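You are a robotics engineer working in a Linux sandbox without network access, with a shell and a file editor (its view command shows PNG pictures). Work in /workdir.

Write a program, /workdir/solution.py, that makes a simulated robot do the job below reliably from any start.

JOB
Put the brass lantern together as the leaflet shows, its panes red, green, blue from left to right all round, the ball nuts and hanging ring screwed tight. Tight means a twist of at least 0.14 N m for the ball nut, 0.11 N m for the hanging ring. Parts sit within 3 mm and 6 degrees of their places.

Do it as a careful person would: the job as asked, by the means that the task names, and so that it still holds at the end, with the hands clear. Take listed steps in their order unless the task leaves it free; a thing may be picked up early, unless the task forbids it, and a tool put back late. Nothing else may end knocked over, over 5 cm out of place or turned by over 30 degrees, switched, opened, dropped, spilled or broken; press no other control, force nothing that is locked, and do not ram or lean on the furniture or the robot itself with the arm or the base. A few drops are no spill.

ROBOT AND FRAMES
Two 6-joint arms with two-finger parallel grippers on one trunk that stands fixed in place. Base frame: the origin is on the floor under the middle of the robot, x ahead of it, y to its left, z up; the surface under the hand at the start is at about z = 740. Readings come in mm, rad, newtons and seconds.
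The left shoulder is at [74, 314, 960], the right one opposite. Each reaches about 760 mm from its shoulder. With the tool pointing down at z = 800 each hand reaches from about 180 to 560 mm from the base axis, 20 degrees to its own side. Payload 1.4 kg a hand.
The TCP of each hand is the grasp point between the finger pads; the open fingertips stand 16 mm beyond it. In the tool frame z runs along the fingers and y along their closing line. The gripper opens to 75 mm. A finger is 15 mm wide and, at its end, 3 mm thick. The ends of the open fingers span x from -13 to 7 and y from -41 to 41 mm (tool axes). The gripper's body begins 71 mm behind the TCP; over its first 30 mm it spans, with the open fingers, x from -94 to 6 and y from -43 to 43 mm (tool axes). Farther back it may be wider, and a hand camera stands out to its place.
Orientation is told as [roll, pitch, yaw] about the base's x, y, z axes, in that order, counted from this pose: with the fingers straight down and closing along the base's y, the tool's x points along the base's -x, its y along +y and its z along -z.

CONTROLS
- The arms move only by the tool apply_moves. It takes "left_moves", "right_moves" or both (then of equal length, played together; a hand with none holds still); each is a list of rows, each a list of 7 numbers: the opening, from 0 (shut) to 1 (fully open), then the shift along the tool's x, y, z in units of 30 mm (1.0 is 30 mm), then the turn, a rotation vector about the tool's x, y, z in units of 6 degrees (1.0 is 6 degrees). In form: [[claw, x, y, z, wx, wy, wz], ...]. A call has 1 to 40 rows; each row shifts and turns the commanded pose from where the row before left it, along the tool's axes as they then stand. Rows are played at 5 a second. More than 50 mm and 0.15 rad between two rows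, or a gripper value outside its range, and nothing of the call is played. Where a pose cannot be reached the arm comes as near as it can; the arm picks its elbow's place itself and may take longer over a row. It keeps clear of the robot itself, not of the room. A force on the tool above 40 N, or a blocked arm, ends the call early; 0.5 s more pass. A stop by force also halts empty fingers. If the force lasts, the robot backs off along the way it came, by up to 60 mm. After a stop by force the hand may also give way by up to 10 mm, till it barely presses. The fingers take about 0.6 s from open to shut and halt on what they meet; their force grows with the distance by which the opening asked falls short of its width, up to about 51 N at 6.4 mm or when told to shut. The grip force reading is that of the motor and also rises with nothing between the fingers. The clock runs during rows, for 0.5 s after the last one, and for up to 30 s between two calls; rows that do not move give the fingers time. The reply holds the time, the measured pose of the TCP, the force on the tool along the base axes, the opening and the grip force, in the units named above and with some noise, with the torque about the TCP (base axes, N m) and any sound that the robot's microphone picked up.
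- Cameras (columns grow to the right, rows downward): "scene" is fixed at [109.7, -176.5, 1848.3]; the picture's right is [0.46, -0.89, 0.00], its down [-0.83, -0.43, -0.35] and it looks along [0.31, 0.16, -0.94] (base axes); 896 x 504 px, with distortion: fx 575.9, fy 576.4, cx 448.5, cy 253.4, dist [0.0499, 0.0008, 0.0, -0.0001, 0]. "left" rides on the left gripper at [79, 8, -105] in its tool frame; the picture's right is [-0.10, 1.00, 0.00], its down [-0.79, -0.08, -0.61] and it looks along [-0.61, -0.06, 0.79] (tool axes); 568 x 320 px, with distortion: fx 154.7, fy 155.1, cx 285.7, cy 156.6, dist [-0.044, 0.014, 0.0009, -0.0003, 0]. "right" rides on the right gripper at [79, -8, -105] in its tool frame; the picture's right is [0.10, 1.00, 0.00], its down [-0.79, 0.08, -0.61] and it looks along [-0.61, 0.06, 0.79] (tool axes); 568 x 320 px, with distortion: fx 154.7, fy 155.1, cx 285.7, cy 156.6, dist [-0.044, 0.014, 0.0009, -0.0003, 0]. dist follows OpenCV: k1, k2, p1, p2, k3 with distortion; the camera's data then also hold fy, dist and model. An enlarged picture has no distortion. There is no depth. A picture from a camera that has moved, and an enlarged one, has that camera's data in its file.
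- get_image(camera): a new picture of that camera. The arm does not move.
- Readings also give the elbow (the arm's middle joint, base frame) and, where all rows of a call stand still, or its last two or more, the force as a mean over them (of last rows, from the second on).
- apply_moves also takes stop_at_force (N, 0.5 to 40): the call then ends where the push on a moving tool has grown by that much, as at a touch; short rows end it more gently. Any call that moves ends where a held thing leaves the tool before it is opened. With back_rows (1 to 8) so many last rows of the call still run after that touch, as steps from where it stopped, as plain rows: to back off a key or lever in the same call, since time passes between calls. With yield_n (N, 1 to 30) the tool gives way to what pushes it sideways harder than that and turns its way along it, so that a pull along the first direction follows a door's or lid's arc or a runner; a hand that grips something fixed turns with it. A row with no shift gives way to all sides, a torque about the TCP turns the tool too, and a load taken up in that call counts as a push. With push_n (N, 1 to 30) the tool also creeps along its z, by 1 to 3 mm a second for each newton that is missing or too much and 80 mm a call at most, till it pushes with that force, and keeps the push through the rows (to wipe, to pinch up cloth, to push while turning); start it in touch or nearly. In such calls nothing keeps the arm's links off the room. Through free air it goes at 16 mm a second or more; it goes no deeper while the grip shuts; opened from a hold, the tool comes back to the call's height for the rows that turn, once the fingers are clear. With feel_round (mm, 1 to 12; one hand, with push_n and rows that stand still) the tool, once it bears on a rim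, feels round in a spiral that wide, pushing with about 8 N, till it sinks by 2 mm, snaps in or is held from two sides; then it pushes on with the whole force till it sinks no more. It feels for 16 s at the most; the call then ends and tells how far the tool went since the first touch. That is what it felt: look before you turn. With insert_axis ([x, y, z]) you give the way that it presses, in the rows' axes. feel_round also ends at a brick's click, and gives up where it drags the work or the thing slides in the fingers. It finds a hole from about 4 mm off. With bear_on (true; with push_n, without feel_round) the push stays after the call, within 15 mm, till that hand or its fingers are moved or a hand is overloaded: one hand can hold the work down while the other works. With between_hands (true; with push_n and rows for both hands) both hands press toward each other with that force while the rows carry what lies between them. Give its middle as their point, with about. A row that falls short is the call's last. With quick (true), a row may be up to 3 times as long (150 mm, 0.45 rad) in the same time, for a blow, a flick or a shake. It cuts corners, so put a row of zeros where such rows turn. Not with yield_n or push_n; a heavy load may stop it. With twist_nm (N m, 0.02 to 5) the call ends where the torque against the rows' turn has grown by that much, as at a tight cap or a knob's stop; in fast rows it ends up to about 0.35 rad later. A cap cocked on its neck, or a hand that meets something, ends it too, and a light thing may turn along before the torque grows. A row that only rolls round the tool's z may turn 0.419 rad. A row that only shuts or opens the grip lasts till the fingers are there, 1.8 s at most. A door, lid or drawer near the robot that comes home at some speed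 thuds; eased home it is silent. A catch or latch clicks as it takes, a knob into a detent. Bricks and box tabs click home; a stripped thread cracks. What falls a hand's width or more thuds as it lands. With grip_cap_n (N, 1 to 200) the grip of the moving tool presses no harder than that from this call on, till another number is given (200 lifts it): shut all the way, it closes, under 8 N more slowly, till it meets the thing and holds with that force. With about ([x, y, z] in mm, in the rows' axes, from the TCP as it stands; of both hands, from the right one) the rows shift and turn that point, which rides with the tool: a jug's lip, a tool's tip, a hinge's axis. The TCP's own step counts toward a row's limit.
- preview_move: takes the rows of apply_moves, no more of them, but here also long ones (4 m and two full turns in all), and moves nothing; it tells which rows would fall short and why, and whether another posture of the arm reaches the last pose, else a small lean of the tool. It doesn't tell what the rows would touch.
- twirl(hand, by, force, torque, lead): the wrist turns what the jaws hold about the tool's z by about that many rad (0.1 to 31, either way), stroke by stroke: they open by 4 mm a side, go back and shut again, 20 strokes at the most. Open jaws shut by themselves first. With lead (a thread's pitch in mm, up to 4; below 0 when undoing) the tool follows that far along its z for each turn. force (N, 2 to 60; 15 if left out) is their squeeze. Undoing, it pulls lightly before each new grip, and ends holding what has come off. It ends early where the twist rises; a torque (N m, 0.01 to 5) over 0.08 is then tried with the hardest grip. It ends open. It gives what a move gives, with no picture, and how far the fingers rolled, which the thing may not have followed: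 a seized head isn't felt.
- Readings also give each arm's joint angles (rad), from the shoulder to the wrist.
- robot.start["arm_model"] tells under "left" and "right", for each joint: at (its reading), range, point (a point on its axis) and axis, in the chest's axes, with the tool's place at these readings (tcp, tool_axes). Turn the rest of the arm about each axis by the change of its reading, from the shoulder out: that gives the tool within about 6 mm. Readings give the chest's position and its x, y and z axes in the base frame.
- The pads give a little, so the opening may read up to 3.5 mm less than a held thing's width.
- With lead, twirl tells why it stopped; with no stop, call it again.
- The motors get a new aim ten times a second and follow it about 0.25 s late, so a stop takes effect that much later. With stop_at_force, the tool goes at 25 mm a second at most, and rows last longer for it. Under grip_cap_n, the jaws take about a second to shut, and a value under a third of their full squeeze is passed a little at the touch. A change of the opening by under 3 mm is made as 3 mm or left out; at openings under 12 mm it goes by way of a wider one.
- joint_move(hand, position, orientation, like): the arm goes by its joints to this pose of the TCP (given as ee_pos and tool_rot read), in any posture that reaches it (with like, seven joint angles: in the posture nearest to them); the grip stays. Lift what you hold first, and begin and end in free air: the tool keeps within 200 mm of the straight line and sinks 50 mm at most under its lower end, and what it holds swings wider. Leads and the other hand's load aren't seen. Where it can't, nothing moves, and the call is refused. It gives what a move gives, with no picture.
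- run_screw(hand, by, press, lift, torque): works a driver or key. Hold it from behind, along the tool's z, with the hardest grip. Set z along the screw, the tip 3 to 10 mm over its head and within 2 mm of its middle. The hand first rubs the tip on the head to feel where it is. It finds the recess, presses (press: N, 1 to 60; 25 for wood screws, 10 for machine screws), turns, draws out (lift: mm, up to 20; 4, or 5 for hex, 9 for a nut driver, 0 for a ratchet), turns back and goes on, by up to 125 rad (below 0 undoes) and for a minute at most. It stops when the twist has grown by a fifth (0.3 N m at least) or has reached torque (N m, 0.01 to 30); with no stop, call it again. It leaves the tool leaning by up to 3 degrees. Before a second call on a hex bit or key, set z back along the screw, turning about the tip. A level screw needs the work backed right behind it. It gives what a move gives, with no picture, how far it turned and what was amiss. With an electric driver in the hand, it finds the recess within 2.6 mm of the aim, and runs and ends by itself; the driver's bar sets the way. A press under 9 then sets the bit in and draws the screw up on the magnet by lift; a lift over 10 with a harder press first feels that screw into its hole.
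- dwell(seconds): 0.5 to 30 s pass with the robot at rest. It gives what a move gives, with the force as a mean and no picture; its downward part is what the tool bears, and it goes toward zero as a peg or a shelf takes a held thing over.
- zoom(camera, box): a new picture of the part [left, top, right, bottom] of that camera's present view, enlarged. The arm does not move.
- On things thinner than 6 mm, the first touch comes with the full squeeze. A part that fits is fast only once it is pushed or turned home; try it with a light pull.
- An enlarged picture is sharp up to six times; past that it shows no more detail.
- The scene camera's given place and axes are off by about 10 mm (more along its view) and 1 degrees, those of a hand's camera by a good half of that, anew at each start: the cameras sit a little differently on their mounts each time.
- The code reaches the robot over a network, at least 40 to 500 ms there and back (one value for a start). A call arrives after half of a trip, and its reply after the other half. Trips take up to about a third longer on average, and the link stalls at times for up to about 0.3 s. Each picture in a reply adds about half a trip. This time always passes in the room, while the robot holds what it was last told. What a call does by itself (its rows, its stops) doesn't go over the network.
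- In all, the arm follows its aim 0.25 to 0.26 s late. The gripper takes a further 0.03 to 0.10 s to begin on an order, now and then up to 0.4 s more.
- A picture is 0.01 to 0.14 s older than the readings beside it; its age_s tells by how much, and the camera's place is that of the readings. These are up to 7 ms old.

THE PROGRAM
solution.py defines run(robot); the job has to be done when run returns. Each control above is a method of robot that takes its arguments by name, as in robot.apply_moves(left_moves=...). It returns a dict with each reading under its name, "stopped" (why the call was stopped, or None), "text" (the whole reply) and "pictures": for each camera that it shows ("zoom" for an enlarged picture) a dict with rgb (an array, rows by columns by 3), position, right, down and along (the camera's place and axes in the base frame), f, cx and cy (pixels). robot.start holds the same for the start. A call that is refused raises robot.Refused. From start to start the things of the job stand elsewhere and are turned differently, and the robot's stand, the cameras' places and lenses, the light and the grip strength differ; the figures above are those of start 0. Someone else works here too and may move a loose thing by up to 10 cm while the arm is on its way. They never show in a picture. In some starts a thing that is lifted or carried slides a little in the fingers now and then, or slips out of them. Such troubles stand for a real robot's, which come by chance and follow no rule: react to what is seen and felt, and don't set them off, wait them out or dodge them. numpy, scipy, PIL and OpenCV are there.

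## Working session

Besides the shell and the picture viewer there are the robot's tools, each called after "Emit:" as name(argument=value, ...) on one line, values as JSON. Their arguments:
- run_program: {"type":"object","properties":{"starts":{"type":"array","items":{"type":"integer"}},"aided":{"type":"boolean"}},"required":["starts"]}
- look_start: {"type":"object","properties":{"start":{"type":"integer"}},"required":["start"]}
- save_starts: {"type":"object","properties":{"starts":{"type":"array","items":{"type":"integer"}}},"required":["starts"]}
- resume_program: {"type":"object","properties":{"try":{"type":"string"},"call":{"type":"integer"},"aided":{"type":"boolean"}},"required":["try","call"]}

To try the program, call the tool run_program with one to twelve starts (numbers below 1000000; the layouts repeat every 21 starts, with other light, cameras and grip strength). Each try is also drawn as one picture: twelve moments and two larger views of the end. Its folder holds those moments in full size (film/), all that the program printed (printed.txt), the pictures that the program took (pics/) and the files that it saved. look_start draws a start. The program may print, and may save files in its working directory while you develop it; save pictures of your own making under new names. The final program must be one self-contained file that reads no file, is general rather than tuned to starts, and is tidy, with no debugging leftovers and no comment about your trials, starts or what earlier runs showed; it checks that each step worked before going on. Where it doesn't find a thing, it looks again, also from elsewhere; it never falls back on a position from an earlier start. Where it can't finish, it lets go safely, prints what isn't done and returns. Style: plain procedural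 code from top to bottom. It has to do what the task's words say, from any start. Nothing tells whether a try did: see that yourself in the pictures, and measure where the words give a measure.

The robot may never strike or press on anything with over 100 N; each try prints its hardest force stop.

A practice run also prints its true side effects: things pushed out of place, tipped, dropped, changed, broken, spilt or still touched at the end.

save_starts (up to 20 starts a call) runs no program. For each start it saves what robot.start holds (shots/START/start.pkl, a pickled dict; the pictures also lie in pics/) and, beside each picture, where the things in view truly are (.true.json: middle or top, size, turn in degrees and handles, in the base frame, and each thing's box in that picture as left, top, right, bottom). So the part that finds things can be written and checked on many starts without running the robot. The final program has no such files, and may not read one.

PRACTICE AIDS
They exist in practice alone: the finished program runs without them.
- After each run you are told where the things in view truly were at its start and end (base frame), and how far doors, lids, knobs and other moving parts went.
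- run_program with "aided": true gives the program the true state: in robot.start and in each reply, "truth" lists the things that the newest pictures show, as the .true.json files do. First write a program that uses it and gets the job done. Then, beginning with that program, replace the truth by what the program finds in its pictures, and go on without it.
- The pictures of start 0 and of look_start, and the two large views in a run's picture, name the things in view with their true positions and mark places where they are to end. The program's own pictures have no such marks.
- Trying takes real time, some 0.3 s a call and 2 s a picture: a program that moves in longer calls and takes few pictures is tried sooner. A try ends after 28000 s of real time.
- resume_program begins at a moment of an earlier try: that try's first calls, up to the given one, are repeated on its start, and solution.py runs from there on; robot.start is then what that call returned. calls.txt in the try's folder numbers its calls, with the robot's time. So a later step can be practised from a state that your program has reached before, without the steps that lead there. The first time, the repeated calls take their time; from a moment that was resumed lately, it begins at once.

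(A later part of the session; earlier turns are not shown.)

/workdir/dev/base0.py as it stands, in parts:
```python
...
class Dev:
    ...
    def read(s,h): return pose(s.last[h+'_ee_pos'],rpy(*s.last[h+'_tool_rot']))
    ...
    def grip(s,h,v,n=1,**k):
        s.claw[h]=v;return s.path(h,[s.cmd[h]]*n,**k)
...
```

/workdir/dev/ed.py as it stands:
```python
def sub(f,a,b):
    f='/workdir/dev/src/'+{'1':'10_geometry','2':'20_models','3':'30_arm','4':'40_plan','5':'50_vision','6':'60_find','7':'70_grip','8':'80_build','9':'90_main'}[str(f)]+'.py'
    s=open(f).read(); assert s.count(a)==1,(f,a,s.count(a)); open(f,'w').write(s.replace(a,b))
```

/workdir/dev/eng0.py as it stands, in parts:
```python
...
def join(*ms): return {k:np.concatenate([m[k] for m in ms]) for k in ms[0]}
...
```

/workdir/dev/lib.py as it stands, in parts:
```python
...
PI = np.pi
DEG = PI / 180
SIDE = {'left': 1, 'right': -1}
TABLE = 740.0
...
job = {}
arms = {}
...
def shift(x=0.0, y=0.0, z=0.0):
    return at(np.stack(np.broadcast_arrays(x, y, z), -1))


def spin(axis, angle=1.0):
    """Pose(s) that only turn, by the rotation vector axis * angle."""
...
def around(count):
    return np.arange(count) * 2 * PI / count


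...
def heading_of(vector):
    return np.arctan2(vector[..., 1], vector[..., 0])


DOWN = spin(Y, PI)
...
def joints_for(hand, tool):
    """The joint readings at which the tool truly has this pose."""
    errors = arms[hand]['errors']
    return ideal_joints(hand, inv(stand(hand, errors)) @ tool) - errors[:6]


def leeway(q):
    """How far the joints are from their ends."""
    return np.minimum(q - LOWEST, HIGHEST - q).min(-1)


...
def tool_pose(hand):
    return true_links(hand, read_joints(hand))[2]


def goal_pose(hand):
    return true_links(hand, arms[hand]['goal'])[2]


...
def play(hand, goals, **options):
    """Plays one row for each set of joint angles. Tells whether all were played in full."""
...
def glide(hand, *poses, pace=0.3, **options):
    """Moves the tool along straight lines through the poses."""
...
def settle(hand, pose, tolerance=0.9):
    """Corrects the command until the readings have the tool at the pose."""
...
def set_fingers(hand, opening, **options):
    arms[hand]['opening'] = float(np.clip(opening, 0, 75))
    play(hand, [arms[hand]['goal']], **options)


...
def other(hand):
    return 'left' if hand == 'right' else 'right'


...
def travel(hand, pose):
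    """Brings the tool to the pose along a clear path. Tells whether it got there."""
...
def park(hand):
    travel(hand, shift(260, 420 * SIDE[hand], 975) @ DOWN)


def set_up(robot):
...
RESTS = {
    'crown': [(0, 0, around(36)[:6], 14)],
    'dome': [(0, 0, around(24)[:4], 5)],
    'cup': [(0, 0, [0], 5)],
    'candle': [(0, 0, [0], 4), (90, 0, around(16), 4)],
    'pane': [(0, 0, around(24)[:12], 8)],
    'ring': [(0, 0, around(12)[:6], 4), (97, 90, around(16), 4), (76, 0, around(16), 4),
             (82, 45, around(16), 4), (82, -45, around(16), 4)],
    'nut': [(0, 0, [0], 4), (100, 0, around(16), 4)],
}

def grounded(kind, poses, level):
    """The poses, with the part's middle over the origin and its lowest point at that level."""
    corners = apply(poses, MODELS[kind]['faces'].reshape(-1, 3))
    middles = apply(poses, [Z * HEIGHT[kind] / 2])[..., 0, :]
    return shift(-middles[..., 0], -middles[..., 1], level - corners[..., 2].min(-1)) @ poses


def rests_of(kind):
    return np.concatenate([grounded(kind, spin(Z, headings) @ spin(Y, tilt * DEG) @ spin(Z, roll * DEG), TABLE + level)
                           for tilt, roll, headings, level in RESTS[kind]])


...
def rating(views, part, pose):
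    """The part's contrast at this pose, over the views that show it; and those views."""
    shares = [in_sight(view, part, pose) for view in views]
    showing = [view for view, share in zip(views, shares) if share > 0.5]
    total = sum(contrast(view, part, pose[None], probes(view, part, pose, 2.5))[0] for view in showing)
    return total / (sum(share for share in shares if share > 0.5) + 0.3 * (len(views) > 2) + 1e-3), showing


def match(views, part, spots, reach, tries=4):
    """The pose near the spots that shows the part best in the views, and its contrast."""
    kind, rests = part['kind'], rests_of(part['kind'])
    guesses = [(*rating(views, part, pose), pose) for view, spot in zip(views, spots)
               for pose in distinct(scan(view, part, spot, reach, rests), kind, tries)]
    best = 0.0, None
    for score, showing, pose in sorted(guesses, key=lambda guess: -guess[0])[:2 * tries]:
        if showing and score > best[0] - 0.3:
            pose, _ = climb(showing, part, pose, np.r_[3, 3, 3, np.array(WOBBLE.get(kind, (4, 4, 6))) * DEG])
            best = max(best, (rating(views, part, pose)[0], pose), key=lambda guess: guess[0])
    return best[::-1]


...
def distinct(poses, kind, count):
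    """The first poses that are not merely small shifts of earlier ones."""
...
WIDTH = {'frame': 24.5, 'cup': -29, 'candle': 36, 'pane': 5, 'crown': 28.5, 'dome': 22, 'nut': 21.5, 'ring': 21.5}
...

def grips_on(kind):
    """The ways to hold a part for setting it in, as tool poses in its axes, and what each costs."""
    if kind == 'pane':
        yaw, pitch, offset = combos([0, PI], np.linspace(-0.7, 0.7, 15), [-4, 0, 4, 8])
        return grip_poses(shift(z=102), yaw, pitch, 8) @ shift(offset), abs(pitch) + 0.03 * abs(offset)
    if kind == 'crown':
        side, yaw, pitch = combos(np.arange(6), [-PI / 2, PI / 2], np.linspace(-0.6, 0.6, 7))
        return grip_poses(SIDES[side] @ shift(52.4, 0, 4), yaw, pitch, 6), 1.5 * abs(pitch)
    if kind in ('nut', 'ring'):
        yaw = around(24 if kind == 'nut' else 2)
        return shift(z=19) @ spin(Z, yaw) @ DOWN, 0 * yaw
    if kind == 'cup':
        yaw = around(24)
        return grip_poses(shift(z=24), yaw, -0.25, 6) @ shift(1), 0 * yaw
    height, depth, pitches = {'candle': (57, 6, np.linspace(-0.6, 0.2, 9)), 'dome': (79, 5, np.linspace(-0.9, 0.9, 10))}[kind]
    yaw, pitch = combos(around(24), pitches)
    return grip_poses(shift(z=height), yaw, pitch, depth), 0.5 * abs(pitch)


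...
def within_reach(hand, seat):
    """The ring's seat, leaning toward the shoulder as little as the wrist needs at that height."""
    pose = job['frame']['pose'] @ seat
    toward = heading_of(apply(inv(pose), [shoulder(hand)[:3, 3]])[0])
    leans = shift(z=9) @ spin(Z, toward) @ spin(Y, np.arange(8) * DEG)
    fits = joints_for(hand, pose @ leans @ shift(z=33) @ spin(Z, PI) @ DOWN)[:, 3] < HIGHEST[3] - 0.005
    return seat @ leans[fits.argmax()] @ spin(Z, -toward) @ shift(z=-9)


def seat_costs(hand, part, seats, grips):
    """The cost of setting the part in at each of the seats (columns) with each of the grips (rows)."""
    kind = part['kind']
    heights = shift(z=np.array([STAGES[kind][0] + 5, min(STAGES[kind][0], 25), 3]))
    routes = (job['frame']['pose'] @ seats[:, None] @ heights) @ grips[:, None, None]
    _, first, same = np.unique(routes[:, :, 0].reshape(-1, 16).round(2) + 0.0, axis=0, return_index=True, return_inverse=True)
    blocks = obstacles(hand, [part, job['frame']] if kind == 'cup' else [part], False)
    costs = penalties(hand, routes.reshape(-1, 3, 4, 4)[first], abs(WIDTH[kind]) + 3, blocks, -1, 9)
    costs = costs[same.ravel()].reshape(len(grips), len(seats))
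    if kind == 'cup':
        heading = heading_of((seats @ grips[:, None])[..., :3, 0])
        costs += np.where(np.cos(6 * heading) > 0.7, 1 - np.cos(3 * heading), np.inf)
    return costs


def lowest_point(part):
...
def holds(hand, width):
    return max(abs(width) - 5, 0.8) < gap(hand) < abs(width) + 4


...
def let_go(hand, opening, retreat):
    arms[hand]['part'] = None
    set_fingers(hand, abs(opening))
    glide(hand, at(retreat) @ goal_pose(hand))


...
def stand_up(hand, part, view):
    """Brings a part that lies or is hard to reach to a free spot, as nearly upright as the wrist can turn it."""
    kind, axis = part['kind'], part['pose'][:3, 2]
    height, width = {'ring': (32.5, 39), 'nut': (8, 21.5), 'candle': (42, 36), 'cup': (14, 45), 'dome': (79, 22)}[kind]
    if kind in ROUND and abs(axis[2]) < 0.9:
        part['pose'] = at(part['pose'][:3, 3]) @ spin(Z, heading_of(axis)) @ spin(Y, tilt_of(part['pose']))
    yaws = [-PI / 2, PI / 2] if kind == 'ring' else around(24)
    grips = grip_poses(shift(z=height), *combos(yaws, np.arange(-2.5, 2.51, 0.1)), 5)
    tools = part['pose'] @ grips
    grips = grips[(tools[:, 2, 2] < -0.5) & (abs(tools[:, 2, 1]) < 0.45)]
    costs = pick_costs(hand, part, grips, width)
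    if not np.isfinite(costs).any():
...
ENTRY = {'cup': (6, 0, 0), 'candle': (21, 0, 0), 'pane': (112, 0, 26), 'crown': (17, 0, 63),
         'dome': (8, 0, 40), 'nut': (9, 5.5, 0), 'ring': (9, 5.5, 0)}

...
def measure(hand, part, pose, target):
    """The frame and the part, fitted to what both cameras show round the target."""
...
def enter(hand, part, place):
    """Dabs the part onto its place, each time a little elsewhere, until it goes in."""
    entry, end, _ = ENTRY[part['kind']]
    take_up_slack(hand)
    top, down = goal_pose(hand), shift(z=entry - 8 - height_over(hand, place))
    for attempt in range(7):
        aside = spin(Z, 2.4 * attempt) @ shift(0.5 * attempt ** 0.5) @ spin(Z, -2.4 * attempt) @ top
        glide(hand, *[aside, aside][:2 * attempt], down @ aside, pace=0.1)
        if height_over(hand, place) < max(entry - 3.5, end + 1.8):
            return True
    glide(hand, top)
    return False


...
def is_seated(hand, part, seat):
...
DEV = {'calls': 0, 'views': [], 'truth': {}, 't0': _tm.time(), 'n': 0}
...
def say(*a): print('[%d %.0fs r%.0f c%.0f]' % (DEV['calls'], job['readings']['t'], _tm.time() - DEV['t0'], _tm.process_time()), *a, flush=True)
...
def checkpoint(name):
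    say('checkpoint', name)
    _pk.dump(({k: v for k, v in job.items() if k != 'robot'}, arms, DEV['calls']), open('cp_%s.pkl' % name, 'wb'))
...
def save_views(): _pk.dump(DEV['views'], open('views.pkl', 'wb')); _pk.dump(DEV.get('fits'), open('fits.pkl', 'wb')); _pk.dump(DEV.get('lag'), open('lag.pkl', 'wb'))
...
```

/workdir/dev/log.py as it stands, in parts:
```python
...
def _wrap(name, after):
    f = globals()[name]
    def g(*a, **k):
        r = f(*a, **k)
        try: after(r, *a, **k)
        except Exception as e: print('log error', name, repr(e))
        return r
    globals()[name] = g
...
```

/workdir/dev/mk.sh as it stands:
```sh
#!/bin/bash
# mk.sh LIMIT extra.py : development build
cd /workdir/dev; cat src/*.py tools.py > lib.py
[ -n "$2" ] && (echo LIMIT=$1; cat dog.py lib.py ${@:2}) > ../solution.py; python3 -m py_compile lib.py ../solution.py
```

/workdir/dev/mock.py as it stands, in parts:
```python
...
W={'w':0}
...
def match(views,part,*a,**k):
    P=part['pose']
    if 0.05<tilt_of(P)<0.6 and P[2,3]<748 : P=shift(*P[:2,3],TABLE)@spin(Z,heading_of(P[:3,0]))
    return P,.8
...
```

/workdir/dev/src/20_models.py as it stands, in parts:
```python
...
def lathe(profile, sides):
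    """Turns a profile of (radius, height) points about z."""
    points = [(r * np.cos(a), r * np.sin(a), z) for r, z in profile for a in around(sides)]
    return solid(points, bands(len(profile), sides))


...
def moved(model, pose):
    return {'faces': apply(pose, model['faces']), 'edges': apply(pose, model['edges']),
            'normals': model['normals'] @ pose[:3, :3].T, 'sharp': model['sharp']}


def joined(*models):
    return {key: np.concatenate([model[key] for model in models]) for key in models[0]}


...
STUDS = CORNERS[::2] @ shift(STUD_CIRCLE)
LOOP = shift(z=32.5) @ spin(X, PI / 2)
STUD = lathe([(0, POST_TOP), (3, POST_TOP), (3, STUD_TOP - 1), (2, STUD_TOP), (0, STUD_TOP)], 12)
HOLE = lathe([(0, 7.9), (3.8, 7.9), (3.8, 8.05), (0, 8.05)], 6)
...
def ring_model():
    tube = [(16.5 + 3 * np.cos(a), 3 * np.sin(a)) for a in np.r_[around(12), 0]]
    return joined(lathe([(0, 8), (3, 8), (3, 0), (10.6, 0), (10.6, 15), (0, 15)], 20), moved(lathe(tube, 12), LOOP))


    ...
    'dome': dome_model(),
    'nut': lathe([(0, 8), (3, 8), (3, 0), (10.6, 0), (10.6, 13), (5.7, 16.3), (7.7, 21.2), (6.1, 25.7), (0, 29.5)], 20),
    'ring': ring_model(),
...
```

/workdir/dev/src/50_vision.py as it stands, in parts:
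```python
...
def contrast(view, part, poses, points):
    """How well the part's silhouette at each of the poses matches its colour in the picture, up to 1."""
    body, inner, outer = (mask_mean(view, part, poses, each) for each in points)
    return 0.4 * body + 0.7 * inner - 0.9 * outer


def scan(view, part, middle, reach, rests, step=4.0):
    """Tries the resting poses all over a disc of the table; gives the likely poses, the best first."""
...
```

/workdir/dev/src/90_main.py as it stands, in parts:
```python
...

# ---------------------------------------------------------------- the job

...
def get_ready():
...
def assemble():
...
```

View /tmp/a.png

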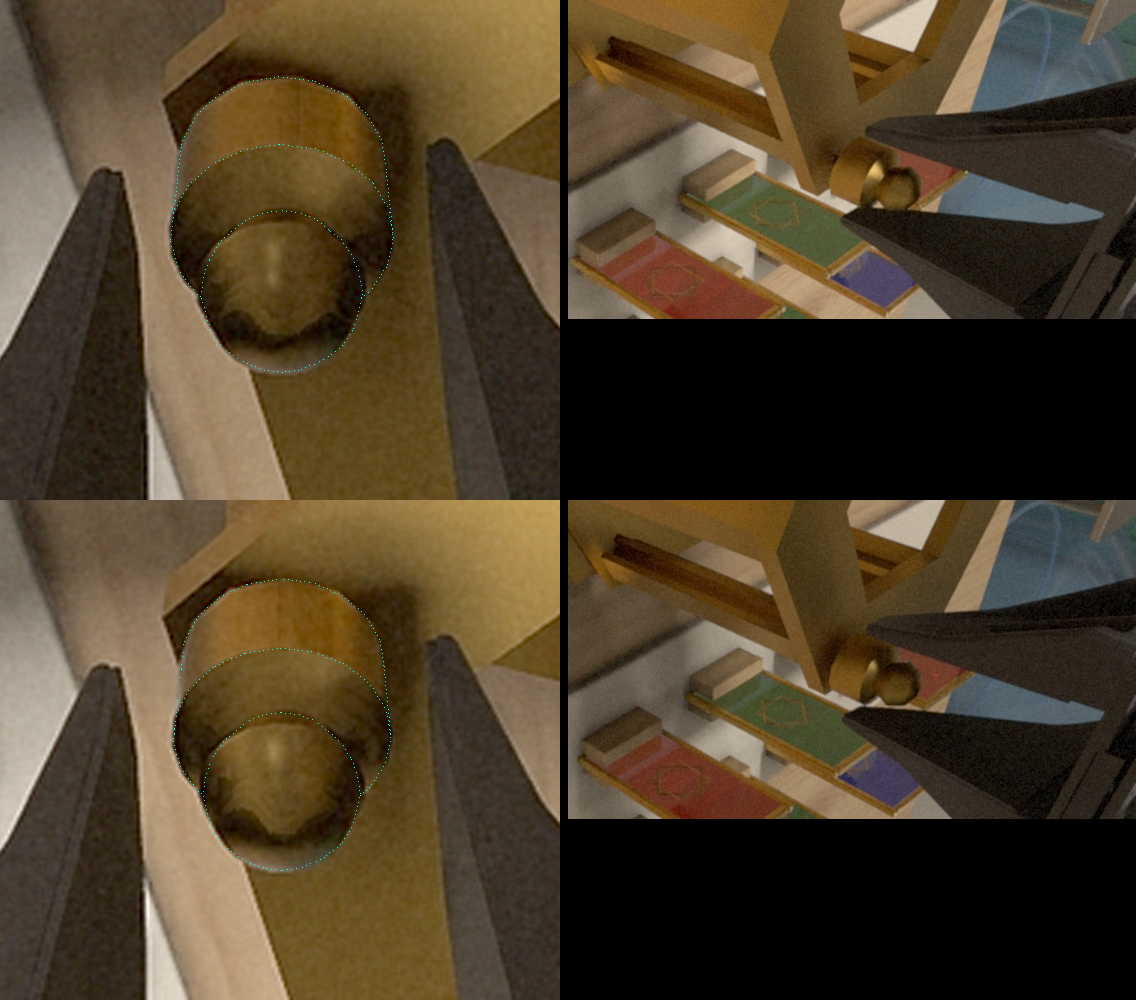

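```bash
cd /workdir/dev; python3 - <<'E'
from ed import sub
sub(2,'''    tube = [(16.5 + 3 * np.cos(a), 3 * np.sin(a)) for a in np.r_[around(12), 0]]
    return joined(lathe([(0, 8), (3, 8), (3, 0), (10.6, 0), (10.6, 15), (0, 15)], 20), moved(lathe(tube, 12), LOOP))
''','''    tube = [(16.3 + 2.8 * np.cos(a), 2.8 * np.sin(a)) for a in np.r_[around(12), 0]]
    return joined(lathe(THREADED + [(7, 13), (7, 16.7), (0, 16.7)], 20), moved(lathe(tube, 12), LOOP))
''')
sub(2,"LOOP = shift(z=32.5) @ spin(X, PI / 2)\n","LOOP = shift(z=32.7) @ spin(X, PI / 2)\nTHREADED = [(0, 8), (3, 8), (3, 0), (10.9, 0), (10.9, 13)]\n")
sub(2,"lathe([(0, 8), (3, 8), (3, 0), (10.6, 0), (10.6, 13), (5.7, 16.3), (7.7, 21.2), (6.1, 25.7), (0, 29.5)], 20)","lathe(THREADED + [(7.7, 14.6), (5.7, 16.3), (7.1, 19.1), (7.5, 21.7), (6.9, 24.5), (5.2, 26.8), (2.7, 28.3), (0, 29)], 20)")
sub(6,'''    'ring': [(0, 0, around(12)[:6], 4), (97, 90, around(16), 4), (76, 0, around(16), 4),
             (82, 45, around(16), 4), (82, -45, around(16), 4)],
    'nut': [(0, 0, [0], 4), (100, 0, around(16), 4)],
''','''    'ring': [(0, 0, around(16)[:8], 4), (102, 90, around(24), 3), (95, 65, around(24), 1), (95, 115, around(24), 1)],
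    'nut': [(0, 0, [0], 4), (88, 0, around(16), 4), (112, 0, around(16), 3)],
''')
sub(6,'''    return np.concatenate([grounded(kind, spin(Z, headings) @ spin(Y, tilt * DEG) @ spin(Z, roll * DEG), TABLE + level)
                           for tilt, roll, headings, level in RESTS[kind]])
''','''    return [grounded(kind, spin(Z, headings) @ spin(Y, tilt * DEG) @ spin(Z, roll * DEG), TABLE + level)
            for tilt, roll, headings, level in RESTS[kind]]
''')
sub(6,'''def match(views, part, spots, reach, tries=4):
    """The pose near the spots that shows the part best in the views, and its contrast."""
    kind, rests = part['kind'], rests_of(part['kind'])
    guesses = [(*rating(views, part, pose), pose) for view, spot in zip(views, spots)
               for pose in distinct(scan(view, part, spot, reach, rests), kind, tries)]
    best = 0.0, None
    for score, showing, pose in sorted(guesses, key=lambda guess: -guess[0])[:2 * tries]:
        if showing and score > best[0] - 0.3:
''','''def match(views, part, spots, reach):
    """The pose near the spots that shows the part best in the views, and its contrast."""
    kind, step = part['kind'], 4.0 if reach > 30 else 2.0
    guesses = [(*rating(views, part, pose), pose) for rests in rests_of(kind) for view, spot in zip(views, spots)
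               for pose in distinct(scan(view, part, spot, reach, rests, step), kind, 3)]
    best = 0.0, None
    for score, showing, pose in sorted(guesses, key=lambda guess: -guess[0])[:10]:
        if showing and score > best[0] - 0.4:
''')
sub(7,"return shift(z=19) @ spin(Z, yaw) @ DOWN, 0 * yaw","return screw_grip(yaw), 0 * yaw")
sub(7,'''def grips_on(kind):''','''def screw_grip(yaw, height=0.0):
    return shift(z=height + 20.0) @ spin(Z, yaw) @ DOWN


def grips_on(kind):''')
sub(7,"pose @ leans @ shift(z=33) @ spin(Z, PI) @ DOWN)","pose @ leans @ screw_grip(PI, 5))")
sub(7,'''1 - np.cos(3 * heading), np.inf)
''','''1 - np.cos(3 * heading), np.inf)
    if kind in ('nut', 'ring'):
        costs += abs(SIDE[hand] * joints_for(hand, routes[:, :, 0])[..., 5] - 1) / 3
''')
sub(7,"'ring': (32.5, 39)","'ring': (32.7, 38)")
sub(8,"'nut': (9, 5.5, 0), 'ring': (9, 5.5, 0)}","'nut': (9, 6, 0), 'ring': (9, 6, 0)}")
sub(8,"max(entry - 3.5, end + 1.8)","max(entry - 3.5, end + 1)")
sub(8,'''    if kind in ('nut', 'ring'):
        screw(hand, part, seat, place)
    let_go(hand, WIDTH[kind] + 12, Z * {'cup': 110, 'candle': 85, 'ring': 45}.get(kind, 35))
    seated = is_seated(hand, part, seat)
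''','''    tight = kind not in TIGHT or screw(hand, part, seat, place)
    let_go(hand, WIDTH[kind] + 12, Z * {'cup': 110, 'candle': 85, 'ring': 52}.get(kind, 35))
    if kind == 'ring':
        seat = seat @ spin(Z, yaw_over(hand, place))
    seated = is_seated(hand, part, seat) and tight
''')
s=open('src/90_main.py').read()
new='''# ---------------------------------------------------------------- screwing

# The twist to give, well over what counts as tight, and what the wrist's own friction adds to its reading.
TIGHT = {'nut': 0.25, 'ring': 0.21}
WRIST_DRAG = 0.06


def sweep(hand, place):
    """The yaw about the place's axis at which a stroke can begin, and how far the hand can turn from there."""
    yaws = around(120)
    q = joints_for(hand, place @ screw_grip(yaws, 4))
    order = np.argsort(-SIDE[hand] * q[:, 5])
    run = max(np.split(order, np.flatnonzero(leeway(q[order]) < 0.01)), key=len)[1:]
    return yaws[run[0]], (len(run) - 1) * yaws[1]


def yaw_over(hand, place, near=0.0):
    return near + heading_of((inv(place @ spin(Z, near)) @ tool_pose(hand) @ DOWN)[:3, 0])


def roll(hand, place, start, end, height, **options):
    """Turns the hand about the place's axis from one yaw to the other."""
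    count = int(abs(end - start) / 0.33) + 2
    speeds = np.minimum(np.minimum(np.arange(count) + 1, count - np.arange(count)) / 2, 1)
    yaws = start + (end - start) * np.cumsum(speeds) / speeds.sum()
    return play(hand, list(joints_for(hand, place @ screw_grip(yaws, height))), quick=True, **options)


def twist_felt(hand):
    return job['readings'][hand + '_moment'][2] - WRIST_DRAG


def tighten(hand, kind, place, yaw, last):
    """Turns on in small steps with a hard grip. Gives the greatest twist felt."""
    set_fingers(hand, 0, grip_cap_n=60)
    felt = 0.0
    for step, end in enumerate(np.arange(yaw - 0.08, last, -0.08)[:10]):
        roll(hand, place, end + 0.08, end, -0.5)
        felt = max(felt, twist_felt(hand))
        if felt > TIGHT[kind] or (step > 3 and felt < 0.07):
            break
    return felt


def screw(hand, part, seat, place):
    """Screws the part down stroke by stroke, and tightens it. Tells whether it is tight."""
    kind, height = part['kind'], ENTRY[part['kind']][1]
    first, span = sweep(hand, place)
    stride = min(span - 0.5, PI) if kind == 'ring' else span - 0.4
    set_fingers(hand, 0, grip_cap_n=30)
    for stroke in range(24):
        start = yaw_over(hand, place, first - span / 2)
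        free = start < first - stride or roll(hand, place, start, first - stride, height - 1.5, twist_nm=0.1)
        yaw = yaw_over(hand, place, first - span / 2)
        height = max(height - (start - yaw) / (2 * PI), 0)
        if height < 1.5 and (not free or twist_felt(hand) > 0.08):
            if tighten(hand, kind, place, yaw, first - span) > 0.8 * TIGHT[kind]:
                return True
            yaw = yaw_over(hand, place, first - span / 2)
        set_fingers(hand, 54 if kind == 'ring' else 31)
        again = first if kind == 'nut' else yaw + PI if yaw + PI < first + 0.2 else yaw
        roll(hand, place, yaw, min(again, first), height)
        if stroke % 4 == 0 or height < 1:
            pose = place @ shift(z=height) @ spin(Z, again)
            base, found = measure(hand, part, pose, pose[:3, 3])
            place, offset = base['pose'] @ seat, (inv(base['pose'] @ seat) @ found['pose'])[:3, 3]
            if found['score'] < 0.3 or norm(offset[:2]) > 3:
                return False
            height = max(offset[2], 0)
            settle(hand, place @ screw_grip(min(again, first), height))
        set_fingers(hand, 0, grip_cap_n=30)
        if not holds(hand, WIDTH[kind]):
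            return False
    return False


'''
open('src/90_main.py','w').write(new+s[s.index('# ---------------------------------------------------------------- the job'):])
s=open('log.py').read()
s+='''_wrap('tighten', lambda r, h, *a: say('tighten %.2f' % r, ' '.join(DEV.pop('tw', []))))
_wrap('screw', lambda r, *a: say('screw', r, ' '.join(DEV.pop('tw', []))))
_wrap('roll', lambda r, h, p, a, b, z, **k: b < a and DEV.setdefault('tw', []).append('%.1f/%.2f/%.2f%s' % (z, a - yaw_over(h, p, b), twist_felt(h), '' if r else '!')))
'''
open('log.py','w').write(s)
E
cat > e10.py <<'E'
import traceback
_install2 = install
def install(part, seat):
    try: _install2(part, seat)
    except TimeoutError: raise
    except Exception:
        say('GAVE UP', part['kind']); traceback.print_exc(limit=-2)
        DEV['fails'] = DEV.get('fails', 0) + 1
        if DEV['fails'] > 3: raise
        for h in SIDE:
            if arms[h]['part'] is not None:
                glide(h, shift(z=30) @ goal_pose(h)); travel(h, shift(290, 440 * SIDE[h], 880) @ DOWN); arms[h]['part'] = None; set_fingers(h, 10 if part['kind'] == 'cup' else 60)
            park(h)
        part['seat'] = seat; job['parts'] = [p for p in job['parts'] if p is not part]
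    save_views()
def run(robot):
    try:
        set_up(robot); get_ready(); checkpoint('ready')
        for h in SIDE: print(h, np.degrees(arms[h]['errors'][:6]), arms[h]['errors'][6:9], arms[h]['errors'][12:15])
        assemble()
    finally:
        say('end'); save_views(); print(' ' * 1500 + '.')
E
cat mock.py; bash mk.sh 3600 log.py e10.py
```

```text
"""planning-only dry run: ideal arm with errors, vision replaced by the truth"""
import sys,json,glob,pickle,time,traceback
import lib
from lib import *
class Bot:
    def __init__(s,start):
        s.start=start; s.r={k:v for k,v in start.items() if k not in('pictures','arm_model')}; s.r.update(text='',stopped=None); s.pose={}
    def apply_moves(s,left_moves=None,right_moves=None,**o):
        for h,m in (('left',left_moves),('right',right_moves)):
            if m:
                job['readings']=s.r; T=read_pose(h)
                for row in m:
                    assert norm(row[1:4])*30<=50 and norm(row[4:])*6*DEG<=.15,row
                    T=T@twist(np.array(row[1:])*np.repeat([30,6*DEG],3))
                s.r=dict(s.r); s.r[h+'_ee_pos']=T[:3,3]; s.r[h+'_tool_rot']=Rotation.from_matrix((T@inv(DOWN))[:3,:3]).as_euler('xyz')
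                s.r[h+'_grip_width']=m[-1][0]*75 or W['w']; s.r['t']+=len(m)*.2+.7
        return s.r
    def twirl(s,**o): return s.r
W={'w':0}
def truth(n):
    T={}
    for f in glob.glob(f'../shots/{n}/pics/*.true.json'):
        d=json.load(open(f)); d=d if isinstance(d,list) else d['things']
        for t in d: T[(t['name'],tuple(t['centre']))]=t
    return list(T.values())
def fake_fit(views,bodies,*a,**k):
    for b in bodies:b['score']=.6
_grasp=lib.grasp
def grasp(hand,part,grip,width,views):
    if part['kind']=='pane' and abs(grip[2,1])>.01: log('skew%.0f'%(grip[2,1]/DEG))
    W['w']=width; r=_grasp(hand,part,grip,width,views)
    if not r: log('GRASP-FAIL',part['kind'])
    return r
LOG=[]
def log(*a): LOG.append(' '.join(str(x) for x in a))
def wrap(name):
    f=getattr(lib,name)
    def g(*a,**k):
        r=f(*a,**k)
        if r is False or (r is None and name in('bring_over','plan')): log(name+'-FAIL',a[0],W.get('kind'))
        elif name in('stand_up',): log('up%.0f'%(tilt_of(a[1]['pose'])/DEG))
        elif name=='pull_frame': log('pull',job['frame']['pose'][:2,3].round())
        return r
    setattr(lib,name,g)
for n in('stand_up','take_viewpoint','bring_over','pull_frame','plan'): wrap(n)
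def match(views,part,*a,**k):
    P=part['pose']
    if 0.05<tilt_of(P)<0.6 and P[2,3]<748 : P=shift(*P[:2,3],TABLE)@spin(Z,heading_of(P[:3,0]))
    return P,.8
lib.fit=fake_fit; lib.snap=lambda *a:{}; lib.others_masked=lambda v,p:v; lib.match=match; lib.grasp=grasp
lib.sight_frame=lambda h,c:lib.take_viewpoint(h,middle_of(job['frame']),280,unit(shoulder(h)[:3,3]-middle_of(job['frame']))+Z*.6,.6)
_inst=lib.install
def inst(part,seat):
    W['kind']=part['kind']; log('|'+part['kind'][:2])
    try:_inst(part,seat)
    except RuntimeError as e:
        log('ERROR',e,middle_of(part).round()); part['seat']=seat
        for h in SIDE: arms[h]['part']=None
lib.install=inst
def dry(n,seed):
    rnd=np.random.default_rng(seed+100*n); st=pickle.load(open(f'../shots/{n}/start.pkl','rb')); job.clear(); LOG.clear()
    set_up(Bot(st)); t0=time.time()
    for h in SIDE: arms[h]['errors']=rnd.normal(size=18)*ERROR_SIZES*.4; arms[h]['errors'][3]=rnd.choice([-4.5,-2,2,4.5])*DEG
    T=truth(n); cols=['red','green','red','blue','green','blue']; inv_={v:k for k,v in NAMES.items()}
    T.sort(key=lambda t:(t['name']!='lantern frame',t['centre'][0],t['centre'][1]))
    for t in T:
        k=inv_.get(t['name'])
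        if not k: continue
        R=spin(Z,rnd.uniform(0,2*PI))@spin(Y,t['tilt']*DEG)@spin(Z,PI/2) if t['tilt']>3 else spin(Z,t['yaw']*DEG)
        P=at(t['centre'])@R@shift(z=-HEIGHT[k]/2)
        if k=='frame': job['frame']['pose']=on_table(*t['centre'][:2],t['yaw']*DEG); job['parts'].append(job['frame'])
        else: job['parts'].append(dict(kind=k,colour=cols.pop(0) if k=='pane' else 'brass',pose=P))
    try:
        job['room']=[]
        for h in SIDE: park(h)
        map_room(); fetch_frame(); assemble()
    except Exception: log(traceback.format_exc()[-600:])
    print(n,'q4',[round(arms[h]['errors'][3]/DEG) for h in SIDE],' '.join(LOG),'sim %.0f cpu %.0f'%(job['readings']['t'],time.time()-t0),flush=True)
if __name__=='__main__':
    for n in sys.argv[2:]: dry(int(n),int(sys.argv[1]))
```

```bash
cd /workdir/dev; python3 - <<'E'
s=open('mock.py').read()
s=s.replace("assert norm(row[1:4])*30<=50 and norm(row[4:])*6*DEG<=.15,row","assert norm(row[1:4])*30<=50 and norm(row[4:])*6*DEG<=(.45 if o.get('quick') else .15),row")
s=s.replace("s.r[h+'_grip_width']=m[-1][0]*75 or W['w'];","s.r[h+'_grip_width']=(m[-1][0]*75 or W['w']) if W['w']>0 or abs(m[-1][0]*75+W['w']-8)>.1 else -W['w']; s.r[h+'_moment']=[0,0,.35];")
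s=s.replace("b['score']=.6","b['score']=.6;b['scores']=[.6,.6]")
open('mock.py','w').write(s)
E
(timeout 500 python3 mock.py 1 0 2 5 & timeout 500 python3 mock.py 1 3 10 7; wait)
```

```text
0 q4 [4, -4] pull [275.  30.] pull [286. 120.] |cu |ca |pa |pa |pa |pa |pa |pa |cr |nu up27 |nu |nu up97 up18 |do |ri up0 sim 994 cpu 39
3 q4 [2, -4] pull [275. -20.] pull [286. 120.] |cu |ca |pa |pa |pa |pa |pa |pa |cr |nu up9 |nu up18 |nu up9 |do |ri up97 up18 sim 1019 cpu 44
10 q4 [-2, -4] pull [290. -67.] pull [301. 120.] |cu |ca |pa skew-6 |pa |pa |pa skew5 |pa |pa skew5 |cr |nu up0 |nu |nu |do |ri up9 sim 938 cpu 35
2 q4 [4, -4] pull [275. -70.] pull [286. 120.] |cu |ca |pa |pa |pa |pa |pa |pa |cr |nu up0 |nu up0 |nu up0 |do |ri up97 up18 sim 1031 cpu 50
7 q4 [2, -4] pull [275. 111.] |cu |ca |pa |pa |pa |pa |pa |pa |cr |nu up18 |nu up27 |nu up97 up18 |do |ri sim 982 cpu 33
5 q4 [2, 2] pull [275. -20.] pull [286. 120.] |cu |ca |pa |pa |pa |pa |pa |pa |cr |nu up0 |nu |nu |do |ri sim 933 cpu 28
```

Emit:
run_program(starts=[0,2])

```text
start 0: the program ran to its end; ended at 1581 s after 972 calls; force stops 0; side effects: none; picture: runs/014_start0/film.png
truly, at the start (base frame, mm): lantern frame middle [530.0, 30.0, 818.0], turned -90.0 degrees; lantern pane middle [455.0, 360.0, 803.0], turned -90.0 degrees; lantern pane middle [455.0, 275.0, 803.0], turned -90.0 degrees; lantern pane middle [535.0, 360.0, 803.0], turned -90.0 degrees; lantern pane middle [455.0, 190.0, 803.0], turned -90.0 degrees; lantern pane middle [535.0, 275.0, 803.0], turned -90.0 degrees; lantern pane middle [535.0, 190.0, 803.0], turned -90.0 degrees; candle cup middle [476.0, -120.0, 760.0], turned -22.0 degrees; lantern candle middle [538.0, -120.0, 780.0], turned -90.0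 degrees; crown plate middle [495.0, -388.0, 760.0], turned -90.0 degrees; lantern dome middle [495.0, -227.0, 795.0], turned -60.0 degrees; ball nut middle [450.0, 430.0, 762.0], turned -90.0 degrees; ball nut middle [364.0, 485.0, 750.0], turned -14.0 degrees; ball nut middle [538.0, 467.0, 759.0], turned 164.0 degrees; hanging ring middle [545.0, 516.0, 751.0], turned 66.0 degrees; lantern parts board middle [495.0, -280.0, 748.0], turned -90.0 degrees
truly, at the end (base frame, mm): lantern frame middle [279.0, 113.0, 818.0], turned 165.0 degrees; lantern pane middle [332.0, 128.0, 823.0], turned 106.0 degrees; lantern pane middle [318.0, 74.0, 823.0], turned -135.0 degrees; lantern pane middle [225.0, 99.0, 823.0], turned -74.0 degrees; lantern pane middle [264.0, 61.0, 823.0], turned -14.0 degrees; candle cup middle [280.0, 112.0, 780.0], turned 93.0 degrees; lantern candle middle [281.0, 111.0, 804.0], turned -59.0 degrees; crown plate middle [279.0, 114.0, 884.0], turned 45.0 degrees; lantern dome middle [280.0, 114.0, 928.0], turned 45.0 degrees; ball nut middle [217.0, 130.0, 902.0], turned -146.0 degrees; ball nut middle [324.0, 158.0, 902.0], turned 85.0 degrees; ball nut middle [295.0, 52.0, 902.0], turned -107.0 degrees; hanging ring middle [285.0, 469.0, 748.0], turned 107.0 degrees; pane rack board middle [495.0, 330.0, 754.0], turned -90.0 degrees; lantern parts board middle [495.0, -280.0, 748.0], turned -90.0 degrees
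t the shoulder); short by 4.0 mm and 0.0 rad)']
[958 1561s r1688 c90] failed: glide left from let_go
[958 1561s r1688 c90] grasp left ring False gap 56.4 sc [0.57 0.48] moved [-0.1  1.  -2.4 13.4  1.7 -5.7] pitch 29
[958 1561s r1688 c90] failed: stand_up left from install
[961 1564s r1691 c91] located ring [264.7 481.7 758.6] tilt 109.6 yaw 108.0 sc 0.52
[970 1578s r1702 c91] grasp left ring False gap 56.1 sc [0.58 0.51] moved [ 1.4 -6.7 -0.8 -3.9 -4.3 -8.5] pitch 28
[970 1578s r1702 c91] failed: stand_up left from install
[970 1578s r1702 c91] GAVE UP ring
Traceback (most recent call last):
  File "solution.py", line 1724, in install
    DEV['n'] += 1; checkpoint('%d%s' % (DEV['n'], part['kind'])); _install(part, seat)
                                                                  ~~~~~~~~^^^^^^^^^^^^
  File "solution.py", line 1498, in install
    raise RuntimeError('the %s could not be set in' % part['kind'])
RuntimeError: the ring could not be set in
[972 1581s r1703 c91] end
                                                                                                                                                                                                                                                                                                                                                                                                                                                                                                                                                                                                                                                                                                                                                                                                                                                                                                                                                                                                                                                                                                                                                                                                                                                                                                                                                                                                                                                          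                                                                                                  .

start 2: the program crashed; ended at 896 s after 478 calls; force stops 0; side effects: none; picture: runs/014_start2/film.png
truly, at the start (base frame, mm): lantern frame middle [530.0, -70.0, 818.0], turned -90.0 degrees; lantern pane middle [455.0, 260.0, 803.0], turned -90.0 degrees; lantern pane middle [455.0, 175.0, 803.0], turned -90.0 degrees; lantern pane middle [535.0, 260.0, 803.0], turned -90.0 degrees; lantern pane middle [455.0, 90.0, 803.0], turned -90.0 degrees; lantern pane middle [535.0, 175.0, 803.0], turned -90.0 degrees; lantern pane middle [535.0, 90.0, 803.0], turned -90.0 degrees; candle cup middle [454.0, -217.0, 760.0], turned -89.0 degrees; lantern candle middle [540.0, -215.0, 780.0], turned -89.0 degrees; crown plate middle [502.0, -484.0, 760.0], turned -89.0 degrees; lantern dome middle [499.0, -323.0, 795.0], turned -59.0 degrees; ball nut middle [468.0, 341.0, 759.0], turned -87.0 degrees; ball nut middle [423.0, 367.0, 759.0], turned -90.0 degrees; ball nut middle [602.0, 335.0, 751.0], turned 26.0 degrees; hanging ring middle [569.0, 378.0, 755.0], turned 145.0 degrees; lantern parts board middle [500.0, -376.0, 748.0], turned -89.0 degrees
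truly, at the end (base frame, mm): lantern frame middle [308.0, 112.0, 818.0], turned -133.0 degrees; lantern pane middle [349.0, 74.0, 823.0], turned -133.0 degrees; lantern pane middle [455.0, 175.0, 803.0], turned -90.0 degrees; lantern pane middle [326.0, 427.0, 766.0], turned -64.0 degrees; lantern pane middle [455.0, 90.0, 803.0], turned -90.0 degrees; lantern pane middle [535.0, 175.0, 803.0], turned -90.0 degrees; lantern pane middle [535.0, 90.0, 803.0], turned -90.0 degrees; candle cup middle [380.0, -405.0, 752.0], turned -143.0 degrees; lantern candle middle [310.0, 114.0, 800.0], turned -74.0 degrees; crown plate middle [502.0, -484.0, 760.0], turned -89.0 degrees; lantern dome middle [483.0, -349.0, 795.0], turned -58.0 degrees; ball nut middle [469.0, 341.0, 759.0], turned -87.0 degrees; ball nut middle [423.0, 367.0, 759.0], turned -92.0 degrees; ball nut middle [602.0, 335.0, 751.0], turned 26.0 degrees; hanging ring middle [570.0, 378.0, 755.0], turned 143.0 degrees; water pump middle [670.0, 720.0, 1012.0], slid to -0.0 (shut 0.0, open 24.0)
truly, parts that move: water pump slides from 0 (shut) to 24 (open) mm: -0 at the start, -0 to -0 on the way, -0 at the end
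                                                                                                                                                                                                                                                                                                                                                                                                                                                                                                                                                                                                                                                                                                                                                                                                                                                                                                                                                                                                                                                                                       .
Traceback (most recent call last):
  File "solution.py", line 1756, in run
    assemble()
    ~~~~~~~~^^
  File "solution.py", line 1613, in assemble
    fit_panes()
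    ~~~~~~~~~^^
  File "solution.py", line 1607, in fit_panes
    install_next('pane', SIDES[(back + index) % 6] @ shift(SLOT, 0, FLOOR) @ spin(Z, PI / 2), colour)
    ~~~~~~~~~~~~^^^^^^^^^^^^^^^^^^^^^^^^^^^^^^^^^^^^^^^^^^^^^^^^^^^^^^^^^^^^^^^^^^^^^^^^^^^^^^^^^^^^^
  File "solution.py", line 1587, in install_next
    install(part, seat)
    ~~~~~~~^^^^^^^^^^^^
  File "solution.py", line 1740, in install
    try: _install2(part, seat)
         ~~~~~~~~~^^^^^^^^^^^^
  File "solution.py", line 1724, in install
    DEV['n'] += 1; checkpoint('%d%s' % (DEV['n'], part['kind'])); _install(part, seat)
                                                                  ~~~~~~~~^^^^^^^^^^^^
  File "solution.py", line 1489, in install
    view = locate(hand, part)
  File "solution.py", line 1693, in g
    r = f(*a, **k)
  File "solution.py", line 1059, in locate
    find_parts([part])
    ~~~~~~~~~~^^^^^^^^
  File "solution.py", line 1032, in find_parts
    raise RuntimeError('not found: ' + ', '.join(part['kind'] for part in missing))
RuntimeError: not found: pane
```

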